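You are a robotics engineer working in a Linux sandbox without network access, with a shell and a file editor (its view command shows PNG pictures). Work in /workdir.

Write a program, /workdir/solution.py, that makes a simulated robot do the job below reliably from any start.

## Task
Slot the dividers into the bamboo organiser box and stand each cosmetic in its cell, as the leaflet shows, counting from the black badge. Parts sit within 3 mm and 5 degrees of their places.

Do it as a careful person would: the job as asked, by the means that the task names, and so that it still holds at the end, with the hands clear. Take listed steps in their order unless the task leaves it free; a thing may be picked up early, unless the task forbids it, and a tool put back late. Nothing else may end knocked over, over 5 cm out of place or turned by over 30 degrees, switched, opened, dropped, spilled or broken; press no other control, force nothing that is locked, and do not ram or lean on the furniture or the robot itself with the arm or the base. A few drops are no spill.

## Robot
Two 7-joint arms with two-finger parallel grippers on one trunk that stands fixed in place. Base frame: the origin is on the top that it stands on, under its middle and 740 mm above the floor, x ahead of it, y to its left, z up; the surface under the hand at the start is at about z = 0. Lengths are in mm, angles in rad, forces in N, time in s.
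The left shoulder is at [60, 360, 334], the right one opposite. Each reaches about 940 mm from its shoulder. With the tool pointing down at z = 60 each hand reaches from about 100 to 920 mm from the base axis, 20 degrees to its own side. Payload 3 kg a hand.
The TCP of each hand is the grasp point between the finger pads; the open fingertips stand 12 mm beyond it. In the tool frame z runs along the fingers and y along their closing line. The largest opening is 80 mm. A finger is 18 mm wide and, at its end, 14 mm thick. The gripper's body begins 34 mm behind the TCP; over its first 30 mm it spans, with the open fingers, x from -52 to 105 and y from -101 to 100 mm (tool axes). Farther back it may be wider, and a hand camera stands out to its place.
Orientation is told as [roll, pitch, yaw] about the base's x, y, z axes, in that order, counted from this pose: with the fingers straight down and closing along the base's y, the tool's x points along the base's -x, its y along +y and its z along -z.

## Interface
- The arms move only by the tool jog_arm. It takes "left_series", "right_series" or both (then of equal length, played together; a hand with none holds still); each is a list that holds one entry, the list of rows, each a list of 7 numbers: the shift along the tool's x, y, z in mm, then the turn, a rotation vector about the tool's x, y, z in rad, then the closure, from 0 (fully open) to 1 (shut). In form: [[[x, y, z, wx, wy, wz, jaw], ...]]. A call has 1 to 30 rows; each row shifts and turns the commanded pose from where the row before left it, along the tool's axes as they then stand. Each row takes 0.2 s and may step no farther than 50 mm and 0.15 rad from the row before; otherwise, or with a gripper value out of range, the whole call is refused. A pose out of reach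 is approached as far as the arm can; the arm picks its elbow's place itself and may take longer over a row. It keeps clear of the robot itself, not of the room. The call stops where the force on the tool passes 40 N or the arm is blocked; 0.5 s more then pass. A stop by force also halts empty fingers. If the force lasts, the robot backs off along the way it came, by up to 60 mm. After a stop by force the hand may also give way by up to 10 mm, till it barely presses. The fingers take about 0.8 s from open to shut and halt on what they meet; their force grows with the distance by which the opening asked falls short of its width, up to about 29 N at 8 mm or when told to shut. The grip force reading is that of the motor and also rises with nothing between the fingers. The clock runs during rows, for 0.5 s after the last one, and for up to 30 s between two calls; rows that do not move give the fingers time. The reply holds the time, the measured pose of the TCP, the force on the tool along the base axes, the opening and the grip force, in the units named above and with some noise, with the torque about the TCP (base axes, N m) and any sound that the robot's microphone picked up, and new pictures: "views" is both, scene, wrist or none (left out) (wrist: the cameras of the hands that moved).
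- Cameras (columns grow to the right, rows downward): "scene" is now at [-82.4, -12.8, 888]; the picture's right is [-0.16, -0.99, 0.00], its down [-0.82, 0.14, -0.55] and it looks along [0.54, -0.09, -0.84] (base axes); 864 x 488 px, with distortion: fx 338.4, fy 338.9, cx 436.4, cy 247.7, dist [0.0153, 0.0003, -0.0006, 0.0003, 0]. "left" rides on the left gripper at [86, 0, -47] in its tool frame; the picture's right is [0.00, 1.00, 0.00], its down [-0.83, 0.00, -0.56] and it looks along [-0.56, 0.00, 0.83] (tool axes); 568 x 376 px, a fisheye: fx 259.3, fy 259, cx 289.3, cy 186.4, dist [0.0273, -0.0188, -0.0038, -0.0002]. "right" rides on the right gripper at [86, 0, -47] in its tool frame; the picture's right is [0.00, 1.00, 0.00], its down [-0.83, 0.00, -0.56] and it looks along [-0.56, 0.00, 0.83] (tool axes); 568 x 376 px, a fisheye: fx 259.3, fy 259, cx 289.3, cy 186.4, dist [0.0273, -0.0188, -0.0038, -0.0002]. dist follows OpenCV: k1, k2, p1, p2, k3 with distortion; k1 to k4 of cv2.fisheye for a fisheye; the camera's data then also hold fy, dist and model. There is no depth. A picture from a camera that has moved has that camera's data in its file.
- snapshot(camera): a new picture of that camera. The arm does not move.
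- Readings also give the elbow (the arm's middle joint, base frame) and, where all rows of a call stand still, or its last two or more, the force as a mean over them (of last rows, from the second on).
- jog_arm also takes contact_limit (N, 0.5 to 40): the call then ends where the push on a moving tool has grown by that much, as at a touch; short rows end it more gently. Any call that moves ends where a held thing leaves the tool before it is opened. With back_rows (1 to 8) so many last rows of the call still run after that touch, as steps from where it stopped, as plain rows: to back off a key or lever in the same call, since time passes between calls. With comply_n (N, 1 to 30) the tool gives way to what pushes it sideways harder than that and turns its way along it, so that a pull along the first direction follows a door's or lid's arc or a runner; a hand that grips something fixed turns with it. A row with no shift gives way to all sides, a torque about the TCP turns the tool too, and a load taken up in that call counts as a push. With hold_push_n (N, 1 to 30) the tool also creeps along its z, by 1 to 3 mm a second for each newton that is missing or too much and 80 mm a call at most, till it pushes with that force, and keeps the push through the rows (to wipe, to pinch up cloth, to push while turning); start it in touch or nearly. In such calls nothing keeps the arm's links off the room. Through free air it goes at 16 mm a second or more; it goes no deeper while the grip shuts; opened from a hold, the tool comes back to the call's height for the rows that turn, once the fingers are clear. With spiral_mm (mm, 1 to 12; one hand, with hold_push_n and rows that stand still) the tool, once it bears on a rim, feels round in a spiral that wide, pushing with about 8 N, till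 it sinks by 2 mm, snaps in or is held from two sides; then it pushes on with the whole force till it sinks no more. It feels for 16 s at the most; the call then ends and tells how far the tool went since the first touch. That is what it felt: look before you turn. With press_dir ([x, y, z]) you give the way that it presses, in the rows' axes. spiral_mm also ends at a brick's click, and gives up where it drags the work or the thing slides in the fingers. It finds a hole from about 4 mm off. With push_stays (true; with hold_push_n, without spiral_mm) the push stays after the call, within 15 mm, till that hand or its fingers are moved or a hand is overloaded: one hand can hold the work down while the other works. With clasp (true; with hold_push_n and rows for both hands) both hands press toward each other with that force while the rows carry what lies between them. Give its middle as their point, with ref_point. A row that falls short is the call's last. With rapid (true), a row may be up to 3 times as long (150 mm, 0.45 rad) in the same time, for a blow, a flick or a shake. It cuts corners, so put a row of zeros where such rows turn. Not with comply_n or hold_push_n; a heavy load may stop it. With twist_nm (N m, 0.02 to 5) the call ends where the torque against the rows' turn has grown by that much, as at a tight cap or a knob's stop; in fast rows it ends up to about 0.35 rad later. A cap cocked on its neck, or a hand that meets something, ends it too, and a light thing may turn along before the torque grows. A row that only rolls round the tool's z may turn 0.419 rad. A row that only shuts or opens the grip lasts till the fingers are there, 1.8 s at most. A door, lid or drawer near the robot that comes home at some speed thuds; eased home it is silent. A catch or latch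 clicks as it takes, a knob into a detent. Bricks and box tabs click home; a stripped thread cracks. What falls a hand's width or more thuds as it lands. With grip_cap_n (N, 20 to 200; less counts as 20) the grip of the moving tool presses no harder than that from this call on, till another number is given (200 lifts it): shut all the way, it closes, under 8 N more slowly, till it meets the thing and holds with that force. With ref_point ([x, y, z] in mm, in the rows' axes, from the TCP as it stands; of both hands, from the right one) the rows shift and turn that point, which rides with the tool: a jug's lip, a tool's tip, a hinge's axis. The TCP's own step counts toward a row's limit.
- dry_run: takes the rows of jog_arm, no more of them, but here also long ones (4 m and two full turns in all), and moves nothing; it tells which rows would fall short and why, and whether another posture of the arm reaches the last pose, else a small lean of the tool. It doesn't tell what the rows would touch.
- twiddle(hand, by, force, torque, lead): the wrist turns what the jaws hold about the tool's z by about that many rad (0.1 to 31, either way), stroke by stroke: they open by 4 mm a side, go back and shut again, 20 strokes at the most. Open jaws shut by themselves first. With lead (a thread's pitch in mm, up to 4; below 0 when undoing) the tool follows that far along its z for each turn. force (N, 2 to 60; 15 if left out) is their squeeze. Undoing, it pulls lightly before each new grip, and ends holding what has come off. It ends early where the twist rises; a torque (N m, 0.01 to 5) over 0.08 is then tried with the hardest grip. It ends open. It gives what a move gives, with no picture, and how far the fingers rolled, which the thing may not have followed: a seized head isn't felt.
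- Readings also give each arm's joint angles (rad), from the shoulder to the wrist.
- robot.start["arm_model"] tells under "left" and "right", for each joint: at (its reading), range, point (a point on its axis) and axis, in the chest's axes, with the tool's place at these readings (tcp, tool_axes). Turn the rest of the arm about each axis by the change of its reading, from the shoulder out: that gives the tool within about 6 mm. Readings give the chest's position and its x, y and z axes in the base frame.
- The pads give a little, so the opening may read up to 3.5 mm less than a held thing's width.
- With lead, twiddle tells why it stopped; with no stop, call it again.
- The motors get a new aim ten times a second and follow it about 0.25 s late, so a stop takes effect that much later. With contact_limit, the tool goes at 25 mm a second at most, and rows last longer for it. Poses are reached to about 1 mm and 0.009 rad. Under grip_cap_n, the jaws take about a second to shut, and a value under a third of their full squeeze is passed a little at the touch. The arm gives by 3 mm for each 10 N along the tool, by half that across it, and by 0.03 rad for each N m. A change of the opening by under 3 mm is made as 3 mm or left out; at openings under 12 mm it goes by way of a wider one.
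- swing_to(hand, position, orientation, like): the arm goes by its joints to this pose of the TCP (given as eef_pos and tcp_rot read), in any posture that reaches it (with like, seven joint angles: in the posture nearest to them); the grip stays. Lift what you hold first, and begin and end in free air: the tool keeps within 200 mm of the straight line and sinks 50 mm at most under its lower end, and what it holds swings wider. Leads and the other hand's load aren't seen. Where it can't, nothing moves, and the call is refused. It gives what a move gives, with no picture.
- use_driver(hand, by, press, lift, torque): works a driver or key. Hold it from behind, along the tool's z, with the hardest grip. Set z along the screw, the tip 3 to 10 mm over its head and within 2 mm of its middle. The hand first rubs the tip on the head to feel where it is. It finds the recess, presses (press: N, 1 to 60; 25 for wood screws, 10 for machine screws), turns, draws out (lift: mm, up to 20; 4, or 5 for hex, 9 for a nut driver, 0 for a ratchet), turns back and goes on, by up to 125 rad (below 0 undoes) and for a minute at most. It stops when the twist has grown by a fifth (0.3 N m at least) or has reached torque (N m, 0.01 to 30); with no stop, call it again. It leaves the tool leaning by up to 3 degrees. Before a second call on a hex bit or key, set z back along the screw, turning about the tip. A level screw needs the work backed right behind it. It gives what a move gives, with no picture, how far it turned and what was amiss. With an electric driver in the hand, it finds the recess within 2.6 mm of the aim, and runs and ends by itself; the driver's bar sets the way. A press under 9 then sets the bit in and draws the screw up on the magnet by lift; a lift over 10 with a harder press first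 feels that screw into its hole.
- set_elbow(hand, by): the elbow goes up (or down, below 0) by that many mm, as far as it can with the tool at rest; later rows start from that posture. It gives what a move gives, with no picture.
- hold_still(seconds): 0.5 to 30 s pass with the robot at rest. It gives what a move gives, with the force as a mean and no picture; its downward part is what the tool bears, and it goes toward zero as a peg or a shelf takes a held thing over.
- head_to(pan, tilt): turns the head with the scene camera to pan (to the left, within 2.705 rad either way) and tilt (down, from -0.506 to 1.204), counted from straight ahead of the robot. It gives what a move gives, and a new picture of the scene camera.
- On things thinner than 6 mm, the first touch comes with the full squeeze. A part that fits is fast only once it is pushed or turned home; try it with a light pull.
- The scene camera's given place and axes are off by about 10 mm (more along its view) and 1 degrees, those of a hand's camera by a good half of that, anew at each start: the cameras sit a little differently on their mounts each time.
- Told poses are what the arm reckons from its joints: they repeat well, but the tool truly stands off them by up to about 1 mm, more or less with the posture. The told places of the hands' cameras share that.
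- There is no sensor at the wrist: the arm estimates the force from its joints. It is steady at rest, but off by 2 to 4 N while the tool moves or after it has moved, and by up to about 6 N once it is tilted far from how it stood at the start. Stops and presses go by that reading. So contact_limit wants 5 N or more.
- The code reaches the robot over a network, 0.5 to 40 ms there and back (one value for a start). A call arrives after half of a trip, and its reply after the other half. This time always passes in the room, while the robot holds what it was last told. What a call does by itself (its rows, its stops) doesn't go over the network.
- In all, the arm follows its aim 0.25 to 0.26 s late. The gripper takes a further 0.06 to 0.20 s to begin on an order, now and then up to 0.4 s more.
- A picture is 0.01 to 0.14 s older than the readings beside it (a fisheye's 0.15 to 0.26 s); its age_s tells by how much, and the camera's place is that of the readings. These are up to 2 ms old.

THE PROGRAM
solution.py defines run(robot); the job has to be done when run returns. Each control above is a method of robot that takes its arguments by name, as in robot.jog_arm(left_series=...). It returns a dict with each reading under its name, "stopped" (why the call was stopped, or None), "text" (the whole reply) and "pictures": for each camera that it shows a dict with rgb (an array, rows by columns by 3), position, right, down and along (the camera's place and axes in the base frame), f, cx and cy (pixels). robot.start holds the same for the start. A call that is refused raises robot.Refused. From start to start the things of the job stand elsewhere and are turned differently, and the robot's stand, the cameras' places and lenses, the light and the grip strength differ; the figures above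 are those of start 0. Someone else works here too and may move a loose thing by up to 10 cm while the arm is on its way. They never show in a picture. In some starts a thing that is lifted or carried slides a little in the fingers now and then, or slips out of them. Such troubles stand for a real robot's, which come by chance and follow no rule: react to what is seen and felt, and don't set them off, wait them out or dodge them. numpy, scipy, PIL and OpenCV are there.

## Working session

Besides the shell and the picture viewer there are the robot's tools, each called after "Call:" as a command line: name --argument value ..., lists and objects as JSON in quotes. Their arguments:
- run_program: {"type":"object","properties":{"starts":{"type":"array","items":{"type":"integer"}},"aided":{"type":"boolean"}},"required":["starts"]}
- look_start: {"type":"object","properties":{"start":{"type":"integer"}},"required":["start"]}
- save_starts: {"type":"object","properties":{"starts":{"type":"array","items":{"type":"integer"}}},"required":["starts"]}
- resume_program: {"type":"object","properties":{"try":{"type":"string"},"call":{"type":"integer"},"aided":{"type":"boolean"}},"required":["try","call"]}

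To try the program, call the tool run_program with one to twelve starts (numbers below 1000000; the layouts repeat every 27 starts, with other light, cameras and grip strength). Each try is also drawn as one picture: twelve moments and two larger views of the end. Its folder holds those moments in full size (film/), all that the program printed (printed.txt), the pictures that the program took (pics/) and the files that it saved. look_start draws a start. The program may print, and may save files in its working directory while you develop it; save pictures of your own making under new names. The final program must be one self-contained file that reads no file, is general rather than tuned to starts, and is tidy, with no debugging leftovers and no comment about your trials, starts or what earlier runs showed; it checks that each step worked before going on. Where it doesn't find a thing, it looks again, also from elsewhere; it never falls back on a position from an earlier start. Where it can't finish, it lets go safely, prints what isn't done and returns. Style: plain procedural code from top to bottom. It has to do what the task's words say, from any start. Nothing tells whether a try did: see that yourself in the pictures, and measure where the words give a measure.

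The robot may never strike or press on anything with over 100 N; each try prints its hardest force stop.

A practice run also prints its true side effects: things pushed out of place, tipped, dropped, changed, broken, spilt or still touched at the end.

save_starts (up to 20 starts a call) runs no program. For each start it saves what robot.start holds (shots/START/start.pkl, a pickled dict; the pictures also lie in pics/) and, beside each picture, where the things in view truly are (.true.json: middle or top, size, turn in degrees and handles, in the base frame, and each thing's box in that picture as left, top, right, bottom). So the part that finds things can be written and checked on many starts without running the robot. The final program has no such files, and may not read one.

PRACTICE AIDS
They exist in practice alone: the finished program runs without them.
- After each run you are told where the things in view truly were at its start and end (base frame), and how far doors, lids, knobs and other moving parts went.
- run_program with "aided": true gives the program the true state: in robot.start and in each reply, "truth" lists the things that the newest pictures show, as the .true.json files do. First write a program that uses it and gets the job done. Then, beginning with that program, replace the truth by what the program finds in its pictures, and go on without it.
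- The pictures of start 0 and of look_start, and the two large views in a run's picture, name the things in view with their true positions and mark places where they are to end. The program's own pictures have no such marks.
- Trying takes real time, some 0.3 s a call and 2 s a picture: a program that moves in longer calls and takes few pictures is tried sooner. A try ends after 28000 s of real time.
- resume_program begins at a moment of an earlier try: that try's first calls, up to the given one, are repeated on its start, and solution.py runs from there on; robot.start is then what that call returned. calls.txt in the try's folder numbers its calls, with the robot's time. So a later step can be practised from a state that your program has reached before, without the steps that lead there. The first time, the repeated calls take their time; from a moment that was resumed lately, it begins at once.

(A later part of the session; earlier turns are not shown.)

View /workdir/runs/044_start60/film.png

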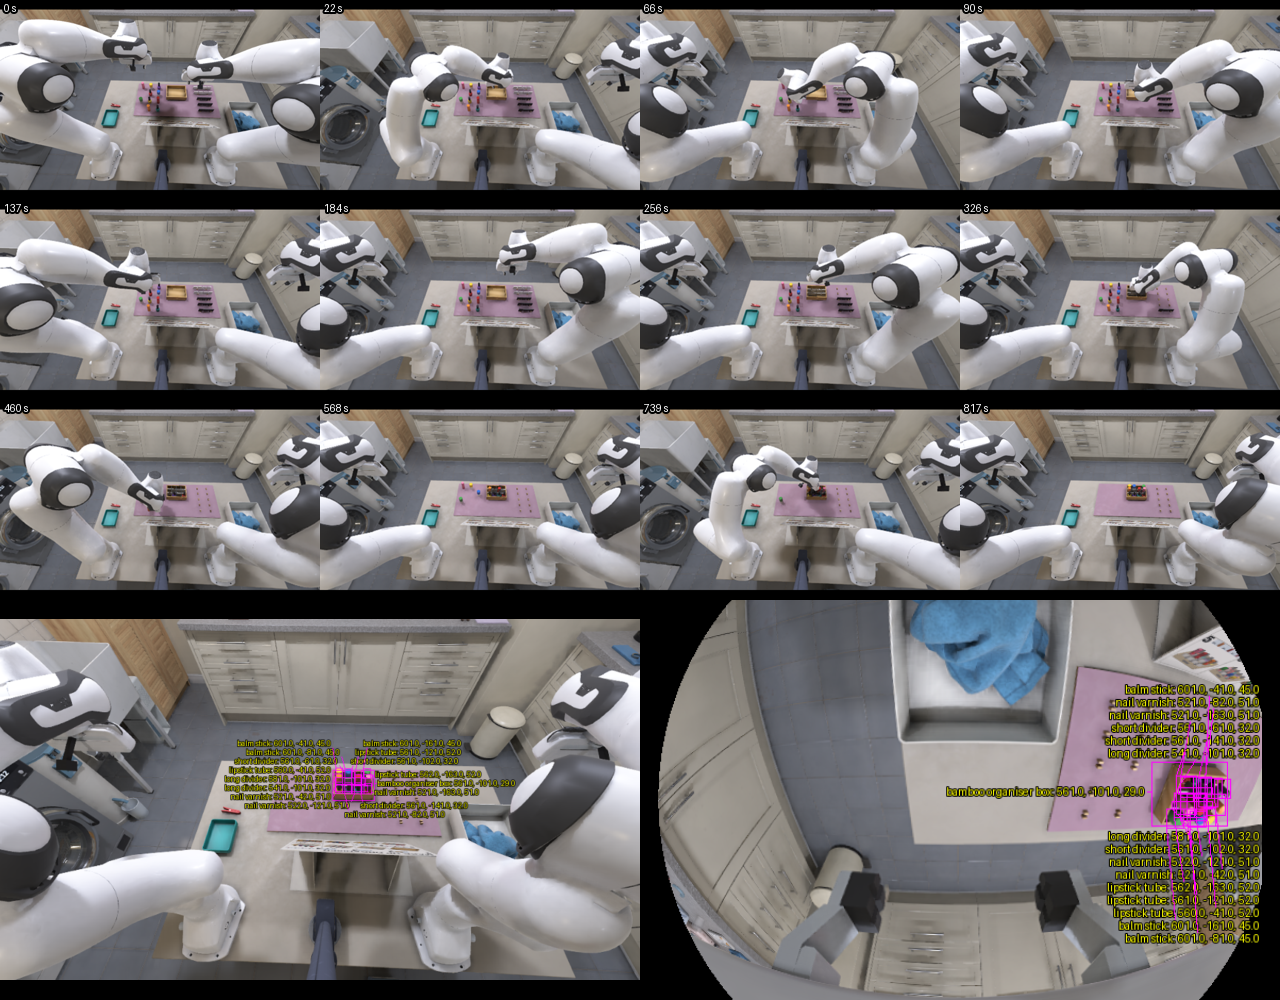

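Call:
run_program --starts '[55,302,414,527,638]'

```text
start 55: the program ran to its end; ended at 1047 s after 584 calls; force stops 0; side effects: none; picture: runs/045_start55/film.png
truly, at the start (base frame, mm): bamboo organiser box middle [467.0, -28.0, 29.0], turned 135.0 degrees; long divider middle [672.0, -148.0, 26.0], turned 135.0 degrees; long divider middle [633.0, -187.0, 26.0], turned 135.0 degrees; short divider middle [590.0, -230.0, 26.0], turned 135.0 degrees; short divider middle [552.0, -269.0, 26.0], turned 135.0 degrees; short divider middle [513.0, -308.0, 26.0], turned 135.0 degrees; nail varnish middle [297.0, 113.0, 45.0], turned 135.0 degrees; nail varnish middle [240.0, -42.0, 45.0], turned 135.0 degrees; nail varnish middle [400.0, 117.0, 45.0], turned 135.0 degrees; nail varnish middle [244.0, 60.0, 45.0], turned 135.0 degrees; lipstick tube middle [301.0, 216.0, 46.0], turned 135.0 degrees; lipstick tube middle [293.0, 11.0, 46.0], turned 135.0 degrees; lipstick tube middle [191.0, 7.0, 46.0], turned 135.0 degrees; balm stick middle [194.0, 110.0, 39.0], turned 135.0 degrees; balm stick middle [346.0, 64.0, 39.0], turned 135.0 degrees; balm stick middle [350.0, 166.0, 39.0], turned 135.0 degrees
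truly, at the end (base frame, mm): bamboo organiser box middle [468.0, -28.0, 29.0], turned 134.0 degrees; long divider middle [483.0, -14.0, 32.0], turned 134.0 degrees; long divider middle [455.0, -42.0, 32.0], turned 134.0 degrees; short divider middle [469.0, -28.0, 32.0], turned -136.0 degrees; short divider middle [497.0, -56.0, 32.0], turned 45.0 degrees; short divider middle [441.0, 0.0, 32.0], turned -135.0 degrees; nail varnish middle [482.0, -98.0, 51.0], turned 135.0 degrees; nail varnish middle [453.0, -70.0, 51.0], turned 146.0 degrees; nail varnish middle [427.0, -42.0, 51.0], turned 131.0 degrees; nail varnish middle [398.0, -12.0, 51.0], turned 144.0 degrees; lipstick tube middle [510.0, -71.0, 52.0], turned 104.0 degrees; lipstick tube middle [483.0, -43.0, 52.0], turned 124.0 degrees; lipstick tube middle [426.0, 16.0, 52.0], turned 114.0 degrees; balm stick middle [540.0, -43.0, 45.0], turned -166.0 degrees; balm stick middle [483.0, 14.0, 45.0], turned 146.0 degrees; balm stick middle [454.0, 43.0, 45.0], turned 125.0 degrees
Setback: the yellow varnish slipped out of the fingers.
Setback: the pink lipstick slipped out of the fingers.
All parts are in place.

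start 302: the program ran to its end; ended at 717 s after 449 calls; force stops 0; side effects: none; picture: runs/045_start302/film.png
truly, at the start (base frame, mm): bamboo organiser box middle [560.0, -100.0, 29.0], turned 90.0 degrees; long divider middle [620.0, -330.0, 26.0], turned 90.0 degrees; long divider middle [565.0, -330.0, 26.0], turned 90.0 degrees; short divider middle [505.0, -330.0, 26.0], turned 90.0 degrees; short divider middle [450.0, -330.0, 26.0], turned 90.0 degrees; short divider middle [395.0, -330.0, 26.0], turned 90.0 degrees; nail varnish middle [540.0, 120.0, 45.0], turned 90.0 degrees; nail varnish middle [390.0, 50.0, 45.0], turned 90.0 degrees; nail varnish middle [615.0, 50.0, 45.0], turned 90.0 degrees; nail varnish middle [465.0, 120.0, 45.0], turned 90.0 degrees; lipstick tube middle [615.0, 190.0, 46.0], turned 90.0 degrees; lipstick tube middle [465.0, 50.0, 46.0], turned 90.0 degrees; lipstick tube middle [390.0, 120.0, 46.0], turned 90.0 degrees; balm stick middle [465.0, 190.0, 39.0], turned 90.0 degrees; balm stick middle [540.0, 50.0, 39.0], turned 90.0 degrees; balm stick middle [615.0, 120.0, 39.0], turned 90.0 degrees
truly, at the end (base frame, mm): bamboo organiser box middle [562.0, -101.0, 29.0], turned 90.0 degrees; long divider middle [582.0, -101.0, 32.0], turned 90.0 degrees; long divider middle [542.0, -101.0, 32.0], turned 90.0 degrees; short divider middle [561.0, -101.0, 32.0], turned -179.0 degrees; short divider middle [562.0, -141.0, 32.0], turned 180.0 degrees; short divider middle [561.0, -62.0, 32.0], turned 0.0 degrees; nail varnish middle [524.0, -162.0, 51.0], turned 91.0 degrees; nail varnish middle [522.0, -122.0, 51.0], turned 92.0 degrees; nail varnish middle [522.0, -81.0, 51.0], turned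 93.0 degrees; nail varnish middle [521.0, -42.0, 51.0], turned 88.0 degrees; lipstick tube middle [562.0, -161.0, 52.0], turned 99.0 degrees; lipstick tube middle [562.0, -122.0, 52.0], turned 124.0 degrees; lipstick tube middle [561.0, -41.0, 52.0], turned 112.0 degrees; balm stick middle [602.0, -161.0, 45.0], turned 115.0 degrees; balm stick middle [602.0, -81.0, 45.0], turned 90.0 degrees; balm stick middle [601.0, -41.0, 45.0], turned 117.0 degrees
All parts are in place.

start 414: the program ran to its end; ended at 731 s after 454 calls; force stops 0; side effects: none; picture: runs/045_start414/film.png
truly, at the start (base frame, mm): bamboo organiser box middle [560.0, -100.0, 29.0], turned 90.0 degrees; long divider middle [620.0, -330.0, 26.0], turned 90.0 degrees; long divider middle [565.0, -330.0, 26.0], turned 90.0 degrees; short divider middle [505.0, -330.0, 26.0], turned 90.0 degrees; short divider middle [450.0, -330.0, 26.0], turned 90.0 degrees; short divider middle [395.0, -330.0, 26.0], turned 90.0 degrees; nail varnish middle [540.0, 120.0, 45.0], turned 90.0 degrees; nail varnish middle [390.0, 50.0, 45.0], turned 90.0 degrees; nail varnish middle [615.0, 50.0, 45.0], turned 90.0 degrees; nail varnish middle [465.0, 120.0, 45.0], turned 90.0 degrees; lipstick tube middle [615.0, 190.0, 46.0], turned 90.0 degrees; lipstick tube middle [465.0, 50.0, 46.0], turned 90.0 degrees; lipstick tube middle [390.0, 120.0, 46.0], turned 90.0 degrees; balm stick middle [465.0, 190.0, 39.0], turned 90.0 degrees; balm stick middle [540.0, 50.0, 39.0], turned 90.0 degrees; balm stick middle [615.0, 120.0, 39.0], turned 90.0 degrees
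truly, at the end (base frame, mm): bamboo organiser box middle [561.0, -102.0, 29.0], turned 90.0 degrees; long divider middle [581.0, -101.0, 32.0], turned 90.0 degrees; long divider middle [541.0, -101.0, 32.0], turned 90.0 degrees; short divider middle [561.0, -101.0, 32.0], turned -180.0 degrees; short divider middle [561.0, -141.0, 32.0], turned 180.0 degrees; short divider middle [561.0, -61.0, 32.0], turned 0.0 degrees; nail varnish middle [523.0, -163.0, 51.0], turned 89.0 degrees; nail varnish middle [522.0, -122.0, 51.0], turned 91.0 degrees; nail varnish middle [522.0, -82.0, 51.0], turned 93.0 degrees; nail varnish middle [521.0, -41.0, 51.0], turned 90.0 degrees; lipstick tube middle [562.0, -161.0, 52.0], turned 98.0 degrees; lipstick tube middle [561.0, -121.0, 52.0], turned 121.0 degrees; lipstick tube middle [561.0, -41.0, 52.0], turned 116.0 degrees; balm stick middle [602.0, -161.0, 45.0], turned 108.0 degrees; balm stick middle [600.0, -80.0, 45.0], turned 86.0 degrees; balm stick middle [600.0, -41.0, 45.0], turned 118.0 degrees
All parts are in place.

start 527: the program ran to its end; ended at 870 s after 539 calls; force stops 0; side effects: none; picture: runs/045_start527/film.png
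truly, at the start (base frame, mm): bamboo organiser box middle [560.0, -100.0, 29.0], turned 90.0 degrees; long divider middle [620.0, -330.0, 26.0], turned 90.0 degrees; long divider middle [565.0, -330.0, 26.0], turned 90.0 degrees; short divider middle [505.0, -330.0, 26.0], turned 90.0 degrees; short divider middle [450.0, -330.0, 26.0], turned 90.0 degrees; short divider middle [395.0, -330.0, 26.0], turned 90.0 degrees; nail varnish middle [540.0, 120.0, 45.0], turned 90.0 degrees; nail varnish middle [390.0, 50.0, 45.0], turned 90.0 degrees; nail varnish middle [615.0, 50.0, 45.0], turned 90.0 degrees; nail varnish middle [465.0, 120.0, 45.0], turned 90.0 degrees; lipstick tube middle [615.0, 190.0, 46.0], turned 90.0 degrees; lipstick tube middle [465.0, 50.0, 46.0], turned 90.0 degrees; lipstick tube middle [390.0, 120.0, 46.0], turned 90.0 degrees; balm stick middle [465.0, 190.0, 39.0], turned 90.0 degrees; balm stick middle [540.0, 50.0, 39.0], turned 90.0 degrees; balm stick middle [615.0, 120.0, 39.0], turned 90.0 degrees
truly, at the end (base frame, mm): bamboo organiser box middle [561.0, -101.0, 29.0], turned 90.0 degrees; long divider middle [581.0, -101.0, 32.0], turned 90.0 degrees; long divider middle [541.0, -101.0, 32.0], turned 90.0 degrees; short divider middle [561.0, -101.0, 32.0], turned 180.0 degrees; short divider middle [561.0, -141.0, 32.0], turned 0.0 degrees; short divider middle [561.0, -61.0, 32.0], turned -180.0 degrees; nail varnish middle [521.0, -161.0, 51.0], turned 88.0 degrees; nail varnish middle [521.0, -122.0, 51.0], turned 90.0 degrees; nail varnish middle [521.0, -83.0, 51.0], turned 88.0 degrees; nail varnish middle [522.0, -42.0, 51.0], turned 90.0 degrees; lipstick tube middle [561.0, -162.0, 52.0], turned 99.0 degrees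; lipstick tube middle [561.0, -121.0, 52.0], turned 116.0 degrees; lipstick tube middle [562.0, -42.0, 52.0], turned 113.0 degrees; balm stick middle [599.0, -162.0, 45.0], turned 112.0 degrees; balm stick middle [602.0, -82.0, 45.0], turned 94.0 degrees; balm stick middle [602.0, -42.0, 45.0], turned 119.0 degrees
All parts are in place.

start 638: the program ran to its end; ended at 976 s after 596 calls; force stops 0; side effects: none; picture: runs/045_start638/film.png
truly, at the start (base frame, mm): bamboo organiser box middle [560.0, -100.0, 29.0], turned 90.0 degrees; long divider middle [620.0, -330.0, 26.0], turned 90.0 degrees; long divider middle [565.0, -330.0, 26.0], turned 90.0 degrees; short divider middle [505.0, -330.0, 26.0], turned 90.0 degrees; short divider middle [450.0, -330.0, 26.0], turned 90.0 degrees; short divider middle [395.0, -330.0, 26.0], turned 90.0 degrees; nail varnish middle [540.0, 120.0, 45.0], turned 90.0 degrees; nail varnish middle [390.0, 50.0, 45.0], turned 90.0 degrees; nail varnish middle [615.0, 50.0, 45.0], turned 90.0 degrees; nail varnish middle [465.0, 120.0, 45.0], turned 90.0 degrees; lipstick tube middle [615.0, 190.0, 46.0], turned 90.0 degrees; lipstick tube middle [465.0, 50.0, 46.0], turned 90.0 degrees; lipstick tube middle [390.0, 120.0, 46.0], turned 90.0 degrees; balm stick middle [465.0, 190.0, 39.0], turned 90.0 degrees; balm stick middle [540.0, 50.0, 39.0], turned 90.0 degrees; balm stick middle [615.0, 120.0, 39.0], turned 90.0 degrees
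truly, at the end (base frame, mm): bamboo organiser box middle [560.0, -101.0, 29.0], turned 90.0 degrees; long divider middle [580.0, -102.0, 32.0], turned 90.0 degrees; long divider middle [540.0, -101.0, 32.0], turned 90.0 degrees; short divider middle [560.0, -102.0, 32.0], turned 180.0 degrees; short divider middle [561.0, -142.0, 32.0], turned 0.0 degrees; short divider middle [560.0, -62.0, 32.0], turned 180.0 degrees; nail varnish middle [521.0, -161.0, 51.0], turned 93.0 degrees; nail varnish middle [520.0, -121.0, 51.0], turned 87.0 degrees; nail varnish middle [521.0, -81.0, 51.0], turned 91.0 degrees; nail varnish middle [520.0, -41.0, 51.0], turned 87.0 degrees; lipstick tube middle [560.0, -160.0, 52.0], turned 106.0 degrees; lipstick tube middle [561.0, -121.0, 52.0], turned 117.0 degrees; lipstick tube middle [561.0, -42.0, 52.0], turned 121.0 degrees; balm stick middle [599.0, -162.0, 45.0], turned 113.0 degrees; balm stick middle [600.0, -81.0, 45.0], turned 91.0 degrees; balm stick middle [601.0, -40.0, 45.0], turned 127.0 degrees
Setback: the white long divider slipped out of the fingers.
Setback: the yellow balm slipped out of the fingers.
All parts are in place.
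```

```bash
cd /workdir && ls runs/045_start638/pics | grep png | wc -l; ls runs/045_start638/pics | grep png | tr '\n' ' '; python3 - <<'EOF'
import glob
from PIL import Image
f=sorted(glob.glob('/workdir/runs/045_start638/pics/*.png'))
sel=[f[i] for i in (21,22,-4,-2)]
W=Image.new('RGB',(1704,1128))
for i,p in enumerate(sel):
    W.paste(Image.open(p).resize((852,564),Image.LANCZOS),((i%2)*852,(i//2)*564))
W.save('/workdir/dev/m.png')
EOF
```

```text
113
000_left.png 000_right.png 000_scene.png 004_scene.png 010_left.png 015_left.png 020_left.png 024_left.png 029_left.png 034_left.png 043_right.png 048_right.png 052_right.png 057_right.png 063_right.png 068_right.png 074_right.png 079_right.png 084_right.png 090_right.png 095_right.png 100_right.png 104_right.png 112_left.png 117_left.png 125_right.png 130_right.png 135_right.png 139_right.png 144_right.png 149_right.png 161_right.png 167_left.png 171_left.png 179_right.png 185_right.png 189_right.png 193_right.png 198_right.png 205_left.png 212_right.png 217_right.png 223_right.png 229_right.png 233_right.png 237_right.png 242_right.png 247_right.png 254_right.png 263_right.png 267_right.png 275_right.png 283_right.png 288_right.png 292_right.png 296_right.png 301_right.png 306_right.png 314_right.png 323_right.png 327_right.png 334_right.png 343_right.png 347_right.png 355_right.png 363_right.png 368_right.png 373_right.png 377_right.png 381_right.png 387_left.png 395_left.png 402_left.png 406_left.png 414_left.png 421_left.png 425_left.png 432_left.png 440_left.png 444_left.png 451_left.png 459_left.png 463_left.png 470_left.png 477_left.png 481_left.png 489_left.png 496_left.png 500_left.png 507_left.png 515_left.png 519_left.png 526_left.png 533_left.png 538_left.png 552_right.png 559_left.png 563_left.png 570_right.png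 575_right.png 579_right.png 583_right.png 587_right.png 594_left.png 601_left.png 608_left.png 612_left.png 619_left.png 627_left.png 633_right.png 638_right.png 643_right.png 647_right.png 
```

View /workdir/dev/m.png

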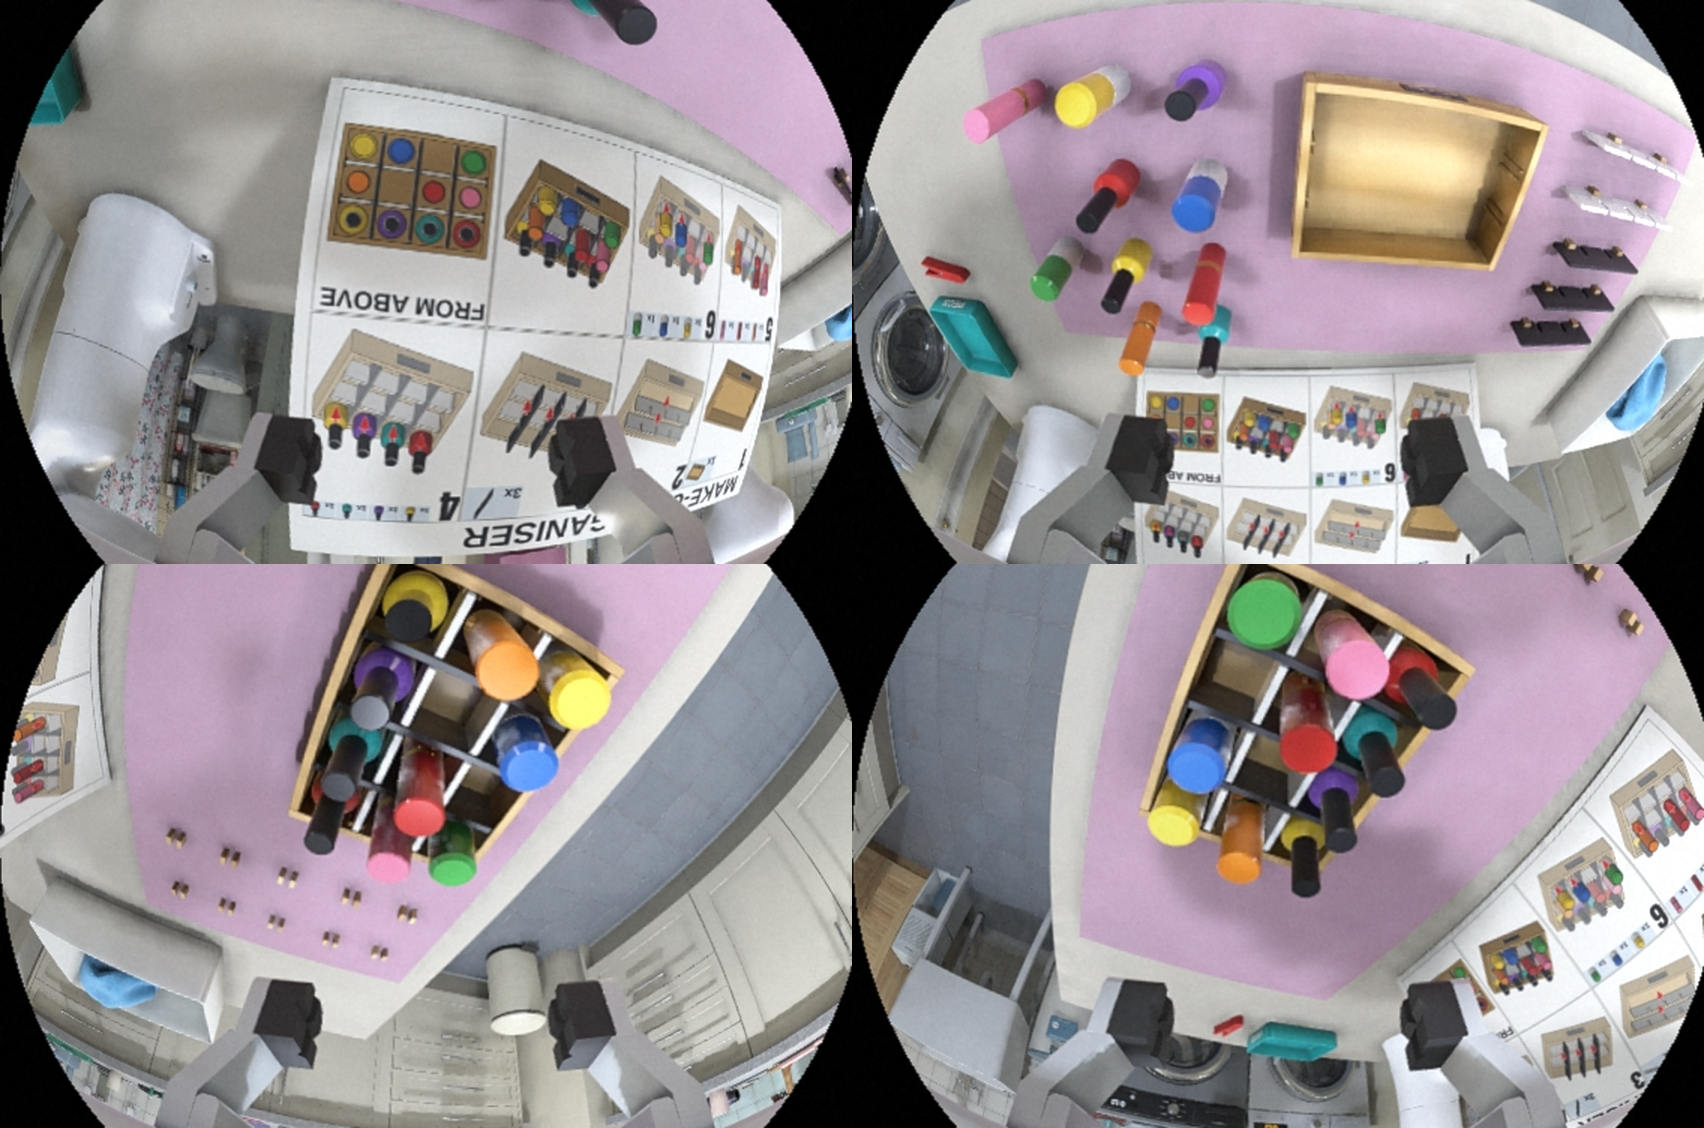

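Call:
run_program --starts '[61,749,853,966,1077]'

```text
start 61: the program ran to its end; ended at 1335 s after 735 calls; force stops 0; side effects: none; picture: runs/046_start61/film.png
truly, at the start (base frame, mm): bamboo organiser box middle [467.0, -28.0, 29.0], turned 135.0 degrees; long divider middle [672.0, -148.0, 26.0], turned 135.0 degrees; long divider middle [633.0, -187.0, 26.0], turned 135.0 degrees; short divider middle [590.0, -230.0, 26.0], turned 135.0 degrees; short divider middle [552.0, -269.0, 26.0], turned 135.0 degrees; short divider middle [513.0, -308.0, 26.0], turned 135.0 degrees; nail varnish middle [297.0, 113.0, 45.0], turned 135.0 degrees; nail varnish middle [240.0, -42.0, 45.0], turned 135.0 degrees; nail varnish middle [400.0, 117.0, 45.0], turned 135.0 degrees; nail varnish middle [244.0, 60.0, 45.0], turned 135.0 degrees; lipstick tube middle [301.0, 216.0, 46.0], turned 135.0 degrees; lipstick tube middle [293.0, 11.0, 46.0], turned 135.0 degrees; lipstick tube middle [191.0, 7.0, 46.0], turned 135.0 degrees; balm stick middle [194.0, 110.0, 39.0], turned 135.0 degrees; balm stick middle [346.0, 64.0, 39.0], turned 135.0 degrees; balm stick middle [350.0, 166.0, 39.0], turned 135.0 degrees
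truly, at the end (base frame, mm): bamboo organiser box middle [466.0, -30.0, 29.0], turned 135.0 degrees; long divider middle [480.0, -16.0, 32.0], turned 135.0 degrees; long divider middle [452.0, -44.0, 32.0], turned 135.0 degrees; short divider middle [438.0, -1.0, 32.0], turned 45.0 degrees; short divider middle [466.0, -30.0, 32.0], turned 45.0 degrees; short divider middle [495.0, -58.0, 32.0], turned 45.0 degrees; nail varnish middle [481.0, -101.0, 51.0], turned 136.0 degrees; nail varnish middle [452.0, -73.0, 51.0], turned 143.0 degrees; nail varnish middle [423.0, -45.0, 51.0], turned 134.0 degrees; nail varnish middle [395.0, -16.0, 51.0], turned 137.0 degrees; lipstick tube middle [509.0, -71.0, 52.0], turned 123.0 degrees; lipstick tube middle [480.0, -45.0, 52.0], turned 129.0 degrees; lipstick tube middle [423.0, 12.0, 52.0], turned 111.0 degrees; balm stick middle [537.0, -45.0, 45.0], turned 81.0 degrees; balm stick middle [480.0, 11.0, 45.0], turned 154.0 degrees; balm stick middle [451.0, 41.0, 45.0], turned 126.0 degrees
Setback: the white long divider slipped out of the fingers.
Setback: the box was not found again.
Setback: the right hand did not get to its aim: stopped in row 4 (right hand): the arm was blocked (upper arm on something outside); the commanded pose is now the measured one.
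Setback: the right hand did not get to its aim: stopped in row 27 (right hand): the arm was blocked (forearm on something outside); the commanded pose is now the measured one.
Setback: the white long divider slipped out of the fingers.
Setback: the black short divider slipped out of the fingers.
All parts are in place.

start 749: the program ran to its end; ended at 824 s after 504 calls; force stops 0; side effects: none; picture: runs/046_start749/film.png
truly, at the start (base frame, mm): bamboo organiser box middle [560.0, -100.0, 29.0], turned 90.0 degrees; long divider middle [620.0, -330.0, 26.0], turned 90.0 degrees; long divider middle [565.0, -330.0, 26.0], turned 90.0 degrees; short divider middle [505.0, -330.0, 26.0], turned 90.0 degrees; short divider middle [450.0, -330.0, 26.0], turned 90.0 degrees; short divider middle [395.0, -330.0, 26.0], turned 90.0 degrees; nail varnish middle [540.0, 120.0, 45.0], turned 90.0 degrees; nail varnish middle [390.0, 50.0, 45.0], turned 90.0 degrees; nail varnish middle [615.0, 50.0, 45.0], turned 90.0 degrees; nail varnish middle [465.0, 120.0, 45.0], turned 90.0 degrees; lipstick tube middle [615.0, 190.0, 46.0], turned 90.0 degrees; lipstick tube middle [465.0, 50.0, 46.0], turned 90.0 degrees; lipstick tube middle [390.0, 120.0, 46.0], turned 90.0 degrees; balm stick middle [465.0, 190.0, 39.0], turned 90.0 degrees; balm stick middle [540.0, 50.0, 39.0], turned 90.0 degrees; balm stick middle [615.0, 120.0, 39.0], turned 90.0 degrees
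truly, at the end (base frame, mm): bamboo organiser box middle [560.0, -101.0, 29.0], turned 89.0 degrees; long divider middle [581.0, -102.0, 32.0], turned 89.0 degrees; long divider middle [541.0, -101.0, 32.0], turned 89.0 degrees; short divider middle [560.0, -101.0, 32.0], turned 179.0 degrees; short divider middle [560.0, -141.0, 32.0], turned -1.0 degrees; short divider middle [561.0, -61.0, 32.0], turned 180.0 degrees; nail varnish middle [520.0, -161.0, 51.0], turned 93.0 degrees; nail varnish middle [521.0, -121.0, 51.0], turned 92.0 degrees; nail varnish middle [521.0, -81.0, 51.0], turned 87.0 degrees; nail varnish middle [522.0, -41.0, 51.0], turned 87.0 degrees; lipstick tube middle [560.0, -162.0, 52.0], turned 93.0 degrees; lipstick tube middle [560.0, -121.0, 52.0], turned 122.0 degrees; lipstick tube middle [561.0, -41.0, 52.0], turned 122.0 degrees; balm stick middle [600.0, -161.0, 45.0], turned 106.0 degrees; balm stick middle [600.0, -81.0, 45.0], turned 91.0 degrees; balm stick middle [601.0, -40.0, 45.0], turned 105.0 degrees
Setback: the orange lipstick slipped out of the fingers.
All parts are in place.

start 853: the program ran to its end; ended at 720 s after 454 calls; force stops 0; side effects: none; picture: runs/046_start853/film.png
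truly, at the start (base frame, mm): bamboo organiser box middle [560.0, -100.0, 29.0], turned 90.0 degrees; long divider middle [620.0, -330.0, 26.0], turned 90.0 degrees; long divider middle [565.0, -330.0, 26.0], turned 90.0 degrees; short divider middle [505.0, -330.0, 26.0], turned 90.0 degrees; short divider middle [450.0, -330.0, 26.0], turned 90.0 degrees; short divider middle [395.0, -330.0, 26.0], turned 90.0 degrees; nail varnish middle [540.0, 120.0, 45.0], turned 90.0 degrees; nail varnish middle [390.0, 50.0, 45.0], turned 90.0 degrees; nail varnish middle [615.0, 50.0, 45.0], turned 90.0 degrees; nail varnish middle [465.0, 120.0, 45.0], turned 90.0 degrees; lipstick tube middle [615.0, 190.0, 46.0], turned 90.0 degrees; lipstick tube middle [465.0, 50.0, 46.0], turned 90.0 degrees; lipstick tube middle [390.0, 120.0, 46.0], turned 90.0 degrees; balm stick middle [465.0, 190.0, 39.0], turned 90.0 degrees; balm stick middle [540.0, 50.0, 39.0], turned 90.0 degrees; balm stick middle [615.0, 120.0, 39.0], turned 90.0 degrees
truly, at the end (base frame, mm): bamboo organiser box middle [561.0, -101.0, 29.0], turned 89.0 degrees; long divider middle [581.0, -101.0, 32.0], turned 90.0 degrees; long divider middle [541.0, -101.0, 32.0], turned 89.0 degrees; short divider middle [561.0, -101.0, 32.0], turned 179.0 degrees; short divider middle [561.0, -141.0, 32.0], turned -1.0 degrees; short divider middle [561.0, -62.0, 32.0], turned 180.0 degrees; nail varnish middle [521.0, -161.0, 51.0], turned 90.0 degrees; nail varnish middle [521.0, -121.0, 51.0], turned 92.0 degrees; nail varnish middle [522.0, -80.0, 51.0], turned 93.0 degrees; nail varnish middle [521.0, -41.0, 51.0], turned 93.0 degrees; lipstick tube middle [561.0, -161.0, 52.0], turned 99.0 degrees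; lipstick tube middle [561.0, -121.0, 52.0], turned 126.0 degrees; lipstick tube middle [562.0, -40.0, 52.0], turned 114.0 degrees; balm stick middle [600.0, -162.0, 45.0], turned 108.0 degrees; balm stick middle [601.0, -81.0, 45.0], turned 87.0 degrees; balm stick middle [603.0, -41.0, 45.0], turned 113.0 degrees
All parts are in place.

start 966: the program ran to its end; ended at 937 s after 571 calls; force stops 1, the hardest at 58 N; side effects: none; picture: runs/046_start966/film.png
truly, at the start (base frame, mm): bamboo organiser box middle [560.0, -100.0, 29.0], turned 90.0 degrees; long divider middle [620.0, -330.0, 26.0], turned 90.0 degrees; long divider middle [565.0, -330.0, 26.0], turned 90.0 degrees; short divider middle [505.0, -330.0, 26.0], turned 90.0 degrees; short divider middle [450.0, -330.0, 26.0], turned 90.0 degrees; short divider middle [395.0, -330.0, 26.0], turned 90.0 degrees; nail varnish middle [540.0, 120.0, 45.0], turned 90.0 degrees; nail varnish middle [390.0, 50.0, 45.0], turned 90.0 degrees; nail varnish middle [615.0, 50.0, 45.0], turned 90.0 degrees; nail varnish middle [465.0, 120.0, 45.0], turned 90.0 degrees; lipstick tube middle [615.0, 190.0, 46.0], turned 90.0 degrees; lipstick tube middle [465.0, 50.0, 46.0], turned 90.0 degrees; lipstick tube middle [390.0, 120.0, 46.0], turned 90.0 degrees; balm stick middle [465.0, 190.0, 39.0], turned 90.0 degrees; balm stick middle [540.0, 50.0, 39.0], turned 90.0 degrees; balm stick middle [615.0, 120.0, 39.0], turned 90.0 degrees
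truly, at the end (base frame, mm): bamboo organiser box middle [559.0, -103.0, 29.0], turned 91.0 degrees; long divider middle [539.0, -104.0, 32.0], turned 91.0 degrees; long divider middle [579.0, -103.0, 32.0], turned 91.0 degrees; short divider middle [559.0, -103.0, 32.0], turned 1.0 degrees; short divider middle [560.0, -143.0, 32.0], turned 1.0 degrees; short divider middle [559.0, -64.0, 32.0], turned 1.0 degrees; nail varnish middle [521.0, -164.0, 51.0], turned 94.0 degrees; nail varnish middle [520.0, -124.0, 51.0], turned 91.0 degrees; nail varnish middle [520.0, -84.0, 51.0], turned 91.0 degrees; nail varnish middle [518.0, -44.0, 51.0], turned 89.0 degrees; lipstick tube middle [562.0, -164.0, 52.0], turned 95.0 degrees; lipstick tube middle [559.0, -123.0, 52.0], turned 117.0 degrees; lipstick tube middle [559.0, -44.0, 52.0], turned 114.0 degrees; balm stick middle [600.0, -163.0, 45.0], turned 114.0 degrees; balm stick middle [600.0, -82.0, 45.0], turned 87.0 degrees; balm stick middle [598.0, -42.0, 45.0], turned 112.0 degrees
Setback: the fingers have no room at the place of the white long divider.
Setback: the right hand did not get to its aim: stopped in row 6 (right hand): the force on the tool passed its limit at 58 N (the readings are from after the stop); the commanded pose is now the measured one.
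All parts are in place.

start 1077: the program ran to its end; ended at 708 s after 452 calls; force stops 0; side effects: none; picture: runs/046_start1077/film.png
truly, at the start (base frame, mm): bamboo organiser box middle [560.0, -100.0, 29.0], turned 90.0 degrees; long divider middle [620.0, -330.0, 26.0], turned 90.0 degrees; long divider middle [565.0, -330.0, 26.0], turned 90.0 degrees; short divider middle [505.0, -330.0, 26.0], turned 90.0 degrees; short divider middle [450.0, -330.0, 26.0], turned 90.0 degrees; short divider middle [395.0, -330.0, 26.0], turned 90.0 degrees; nail varnish middle [540.0, 120.0, 45.0], turned 90.0 degrees; nail varnish middle [390.0, 50.0, 45.0], turned 90.0 degrees; nail varnish middle [615.0, 50.0, 45.0], turned 90.0 degrees; nail varnish middle [465.0, 120.0, 45.0], turned 90.0 degrees; lipstick tube middle [615.0, 190.0, 46.0], turned 90.0 degrees; lipstick tube middle [465.0, 50.0, 46.0], turned 90.0 degrees; lipstick tube middle [390.0, 120.0, 46.0], turned 90.0 degrees; balm stick middle [465.0, 190.0, 39.0], turned 90.0 degrees; balm stick middle [540.0, 50.0, 39.0], turned 90.0 degrees; balm stick middle [615.0, 120.0, 39.0], turned 90.0 degrees
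truly, at the end (base frame, mm): bamboo organiser box middle [560.0, -100.0, 29.0], turned 90.0 degrees; long divider middle [580.0, -100.0, 32.0], turned 90.0 degrees; long divider middle [540.0, -100.0, 32.0], turned 90.0 degrees; short divider middle [560.0, -100.0, 32.0], turned 0.0 degrees; short divider middle [560.0, -140.0, 32.0], turned -180.0 degrees; short divider middle [560.0, -60.0, 32.0], turned 0.0 degrees; nail varnish middle [520.0, -161.0, 51.0], turned 93.0 degrees; nail varnish middle [520.0, -122.0, 51.0], turned 93.0 degrees; nail varnish middle [520.0, -81.0, 51.0], turned 89.0 degrees; nail varnish middle [520.0, -41.0, 51.0], turned 91.0 degrees; lipstick tube middle [559.0, -162.0, 52.0], turned 104.0 degrees; lipstick tube middle [559.0, -119.0, 52.0], turned 118.0 degrees; lipstick tube middle [560.0, -40.0, 52.0], turned 112.0 degrees; balm stick middle [601.0, -160.0, 45.0], turned 118.0 degrees; balm stick middle [599.0, -79.0, 45.0], turned 91.0 degrees; balm stick middle [599.0, -40.0, 45.0], turned 119.0 degrees
All parts are in place.
```

```bash
cd /workdir && head -c 600 runs/046_start61/calls.txt; echo; grep -n -i "block\|stopped" runs/046_start61/calls.txt | cut -c1-220 | head -20; ls runs/046_start61/pics | grep png | sed -n 30,75p | tr '\n' ' '; ls runs/046_start61/film
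```

```text
1 4.2 s jog_arm
2 7.9 s jog_arm
3 7.9 s snapshot
4 8.7 s dry_run
5 15.4 s jog_arm
6 16.1 s jog_arm
7 17.4 s hold_still
8 17.4 s snapshot
9 18.2 s dry_run
10 20.7 s jog_arm
11 21.9 s hold_still
12 21.9 s snapshot
13 22.0 s dry_run
14 24.9 s jog_arm
15 26.2 s hold_still
16 26.2 s snapshot
17 26.2 s dry_run
18 29.6 s jog_arm
19 30.8 s hold_still
20 30.8 s snapshot
21 30.9 s dry_run
22 33.2 s jog_arm
23 34.4 s hold_still
24 34.5 s snapshot
25 34.5 s dry_run
26 37.0 s jog_arm
27 38.3 s hold_still
28 38.3 s snapshot
29 44.7 s jog_arm
30 46.4 s set_elbow
31 46.4 s dry_run
32 52.3 s jog_arm
33 53.5 s 
157_right.png 165_right.png 174_right.png 178_right.png 190_left.png 197_right.png 201_right.png 209_left.png 216_right.png 220_right.png 227_right.png 231_right.png 239_right.png 246_left.png 249_right.png 253_right.png 263_left.png 267_right.png 270_right.png 273_right.png 293_left.png 299_right.png 304_right.png 311_left.png 319_right.png 323_right.png 329_right.png 338_left.png 345_left.png 353_right.png 356_left.png 359_left.png 368_left.png 374_right.png 379_right.png 384_right.png 390_left.png 396_right.png 407_left.png 415_right.png 419_right.png 427_left.png 434_right.png 438_right.png 445_right.png 449_right.png 00_0s.png
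01_33s.png
02_82s.png
03_122s.png
04_183s.png
05_306s.png
06_432s.png
07_676s.png
08_797s.png
09_932s.png
10_1148s.png
11_1335s.png
```

View /workdir/runs/046_start61/film.png

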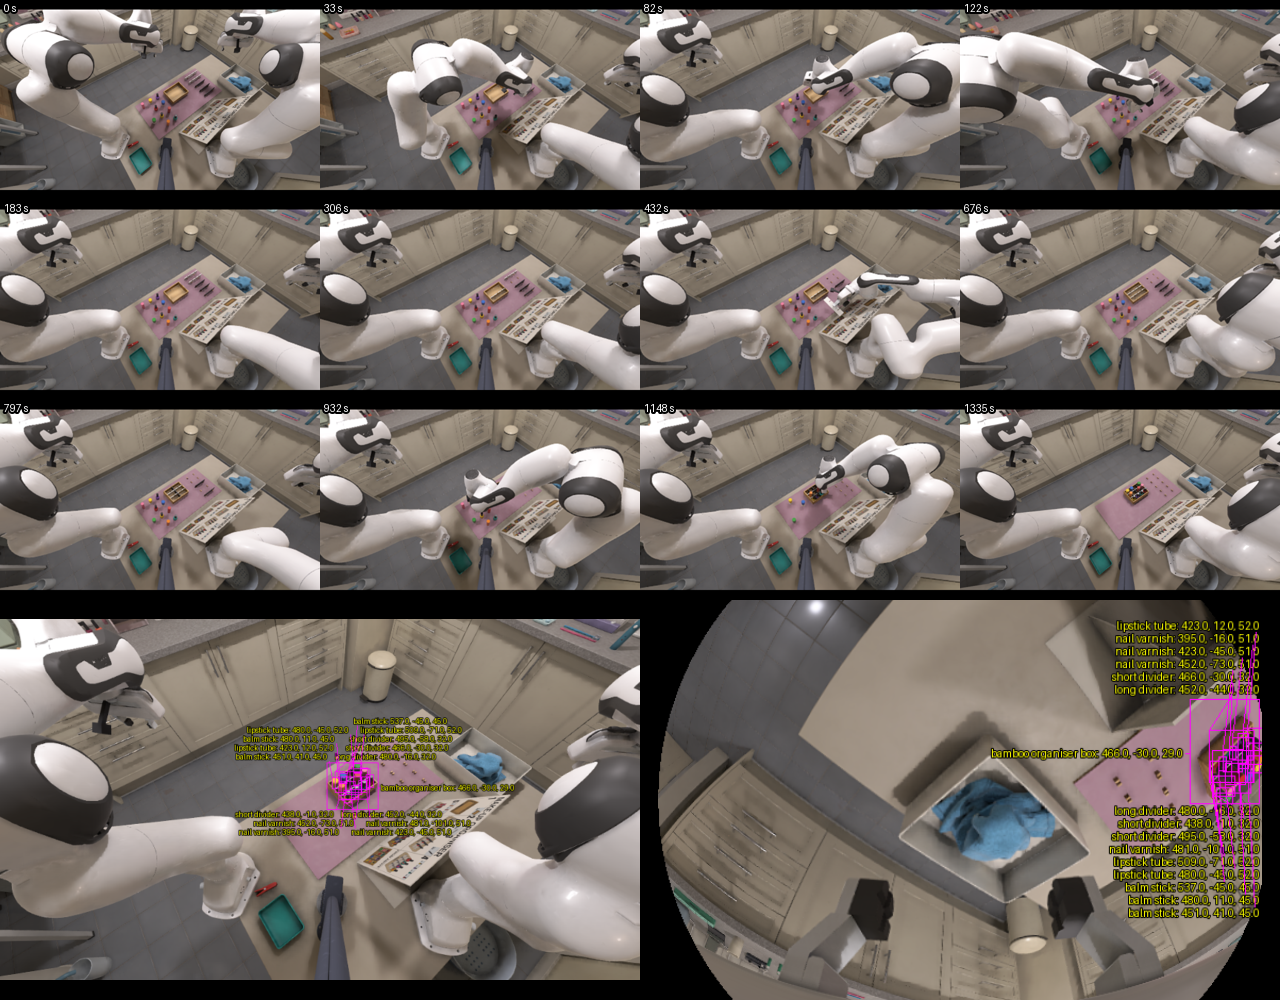

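```bash
cd /workdir && sed -n 160,345p runs/046_start61/calls.txt | awk '{printf "%s:%s:%s ", $1,$2,substr($4,1,5)}'; cat > dev/mp.py <<'EOF'
import sys,glob
from PIL import Image,ImageDraw
d=sys.argv[1]; ns=sys.argv[2:]; c=3 if len(ns)>4 else 2
W=Image.new('RGB',(568*c,376*((len(ns)+c-1)//c)))
for i,n in enumerate(ns):
    p=glob.glob(f'{d}/pics/{int(n):03d}_*.png')[0]; im=Image.open(p).convert('RGB').resize((568,376)); ImageDraw.Draw(im).text((4,4),p.split('/')[-1],fill='yellow')
    W.paste(im,((i%c)*568,(i//c)*376))
W.save('/workdir/dev/m.png')
EOF
python3 dev/mp.py runs/046_start61 246 249 253 263 267 270 273 293 299 304 311 319
```

```text
160:281.2:jog_a 161:281.2:dry_r 162:288.4:jog_a 163:289.9:jog_a 164:291.1:hold_ 165:291.1:snaps 166:291.2:dry_r 167:297.1:jog_a 168:298.3:hold_ 169:298.4:snaps 170:304.1:jog_a 171:305.8:set_e 172:305.8:dry_r 173:311.6:jog_a 174:312.4:set_e 175:313.6:hold_ 176:313.6:snaps 177:313.7:dry_r 178:319.4:jog_a 179:319.5:dry_r 180:324.0:jog_a 181:325.2:hold_ 182:325.2:snaps 183:325.3:dry_r 184:327.4:jog_a 185:328.7:hold_ 186:328.7:snaps 187:332.9:jog_a 188:332.9:dry_r 189:339.7:jog_a 190:341.2:jog_a 191:342.4:hold_ 192:342.4:snaps 193:345.6:dry_r 194:350.1:jog_a 195:351.3:hold_ 196:351.3:snaps 197:355.6:jog_a 198:356.5:jog_a 199:358.2:jog_a 200:358.2:dry_r 201:360.8:jog_a 202:362.0:hold_ 203:362.0:snaps 204:363.8:jog_a 205:363.8:dry_r 206:365.9:jog_a 207:366.0:dry_r 208:370.9:jog_a 209:372.1:hold_ 210:372.2:snaps 211:377.1:jog_a 212:378.4:hold_ 213:378.4:snaps 214:387.3:jog_a 215:388.5:hold_ 216:388.5:snaps 217:389.5:jog_a 218:392.9:jog_a 219:395.0:jog_a 220:396.1:jog_a 221:396.1:dry_r 222:398.3:jog_a 223:398.3:dry_r 224:403.3:jog_a 225:404.5:hold_ 226:404.5:snaps 227:409.5:jog_a 228:410.8:hold_ 229:410.8:snaps 230:420.0:jog_a 231:421.2:hold_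 232:421.2:snaps 233:422.8:jog_a 234:424.0:hold_ 235:424.1:snaps 236:425.2:dry_r 237:431.8:jog_a 238:432.6:set_e 239:433.9:jog_a 240:435.8:jog_a 241:436.9:set_e 242:437.1:dry_r 243:443.8:jog_a 244:445.7:jog_a 245:446.9:set_e 246:447.4:dry_r 247:452.9:jog_a 248:457.9:jog_a 249:459.3:set_e 250:459.3:dry_r 251:464.5:jog_a 252:465.7:hold_ 253:465.7:snaps 254:470.9:jog_a 255:470.9:dry_r 256:478.1:jog_a 257:479.8:jog_a 258:481.0:hold_ 259:481.0:snaps 260:481.1:dry_r 261:487.0:jog_a 262:488.2:hold_ 263:488.3:snaps 264:494.1:jog_a 265:495.8:set_e 266:495.9:dry_r 267:501.6:jog_a 268:502.7:set_e 269:503.9:hold_ 270:504.0:snaps 271:504.0:dry_r 272:509.8:jog_a 273:510.8:set_e 274:510.8:dry_r 275:515.4:jog_a 276:516.6:hold_ 277:516.6:snaps 278:516.7:dry_r 279:518.8:jog_a 280:520.0:hold_ 281:520.0:snaps 282:524.0:jog_a 283:524.1:dry_r 284:530.6:jog_a 285:532.3:jog_a 286:533.5:hold_ 287:533.6:snaps 288:543.6:jog_a 289:545.4:jog_a 290:545.5:dry_r 291:552.2:jog_a 292:553.3:set_e 293:554.6:jog_a 294:555.8:hold_ 295:555.9:snaps 296:560.1:jog_a 297:561.2:jog_a 298:562.9:jog_a 299:563.0:dry_r 300:565.9:jog_a 301:567.1:hold_ 302:567.1:snaps 303:568.9:jog_a 304:568.9:dry_r 305:570.6:jog_a 306:570.7:dry_r 307:575.4:jog_a 308:576.6:hold_ 309:576.6:snaps 310:581.4:jog_a 311:582.6:hold_ 312:582.7:snaps 313:591.4:jog_a 314:592.6:hold_ 315:592.7:snaps 316:593.7:jog_a 317:597.6:jog_a 318:599.7:jog_a 319:602.1:jog_a 320:603.0:jog_a 321:605.3:jog_a 322:606.5:hold_ 323:606.5:snaps 324:612.8:jog_a 325:612.8:dry_r 326:618.3:jog_a 327:619.2:set_e 328:620.4:hold_ 329:620.4:snaps 330:620.5:dry_r 331:624.2:jog_a 332:625.5:set_e 333:626.8:hold_ 334:626.8:snaps 335:626.9:dry_r 336:630.6:jog_a 337:632.0:set_e 338:633.2:hold_ 339:633.2:snaps 340:639.6:jog_a 341:639.7:dry_r 342:646.0:jog_a 343:647.2:hold_ 344:647.2:snaps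 345:653.4:jog_a 
```

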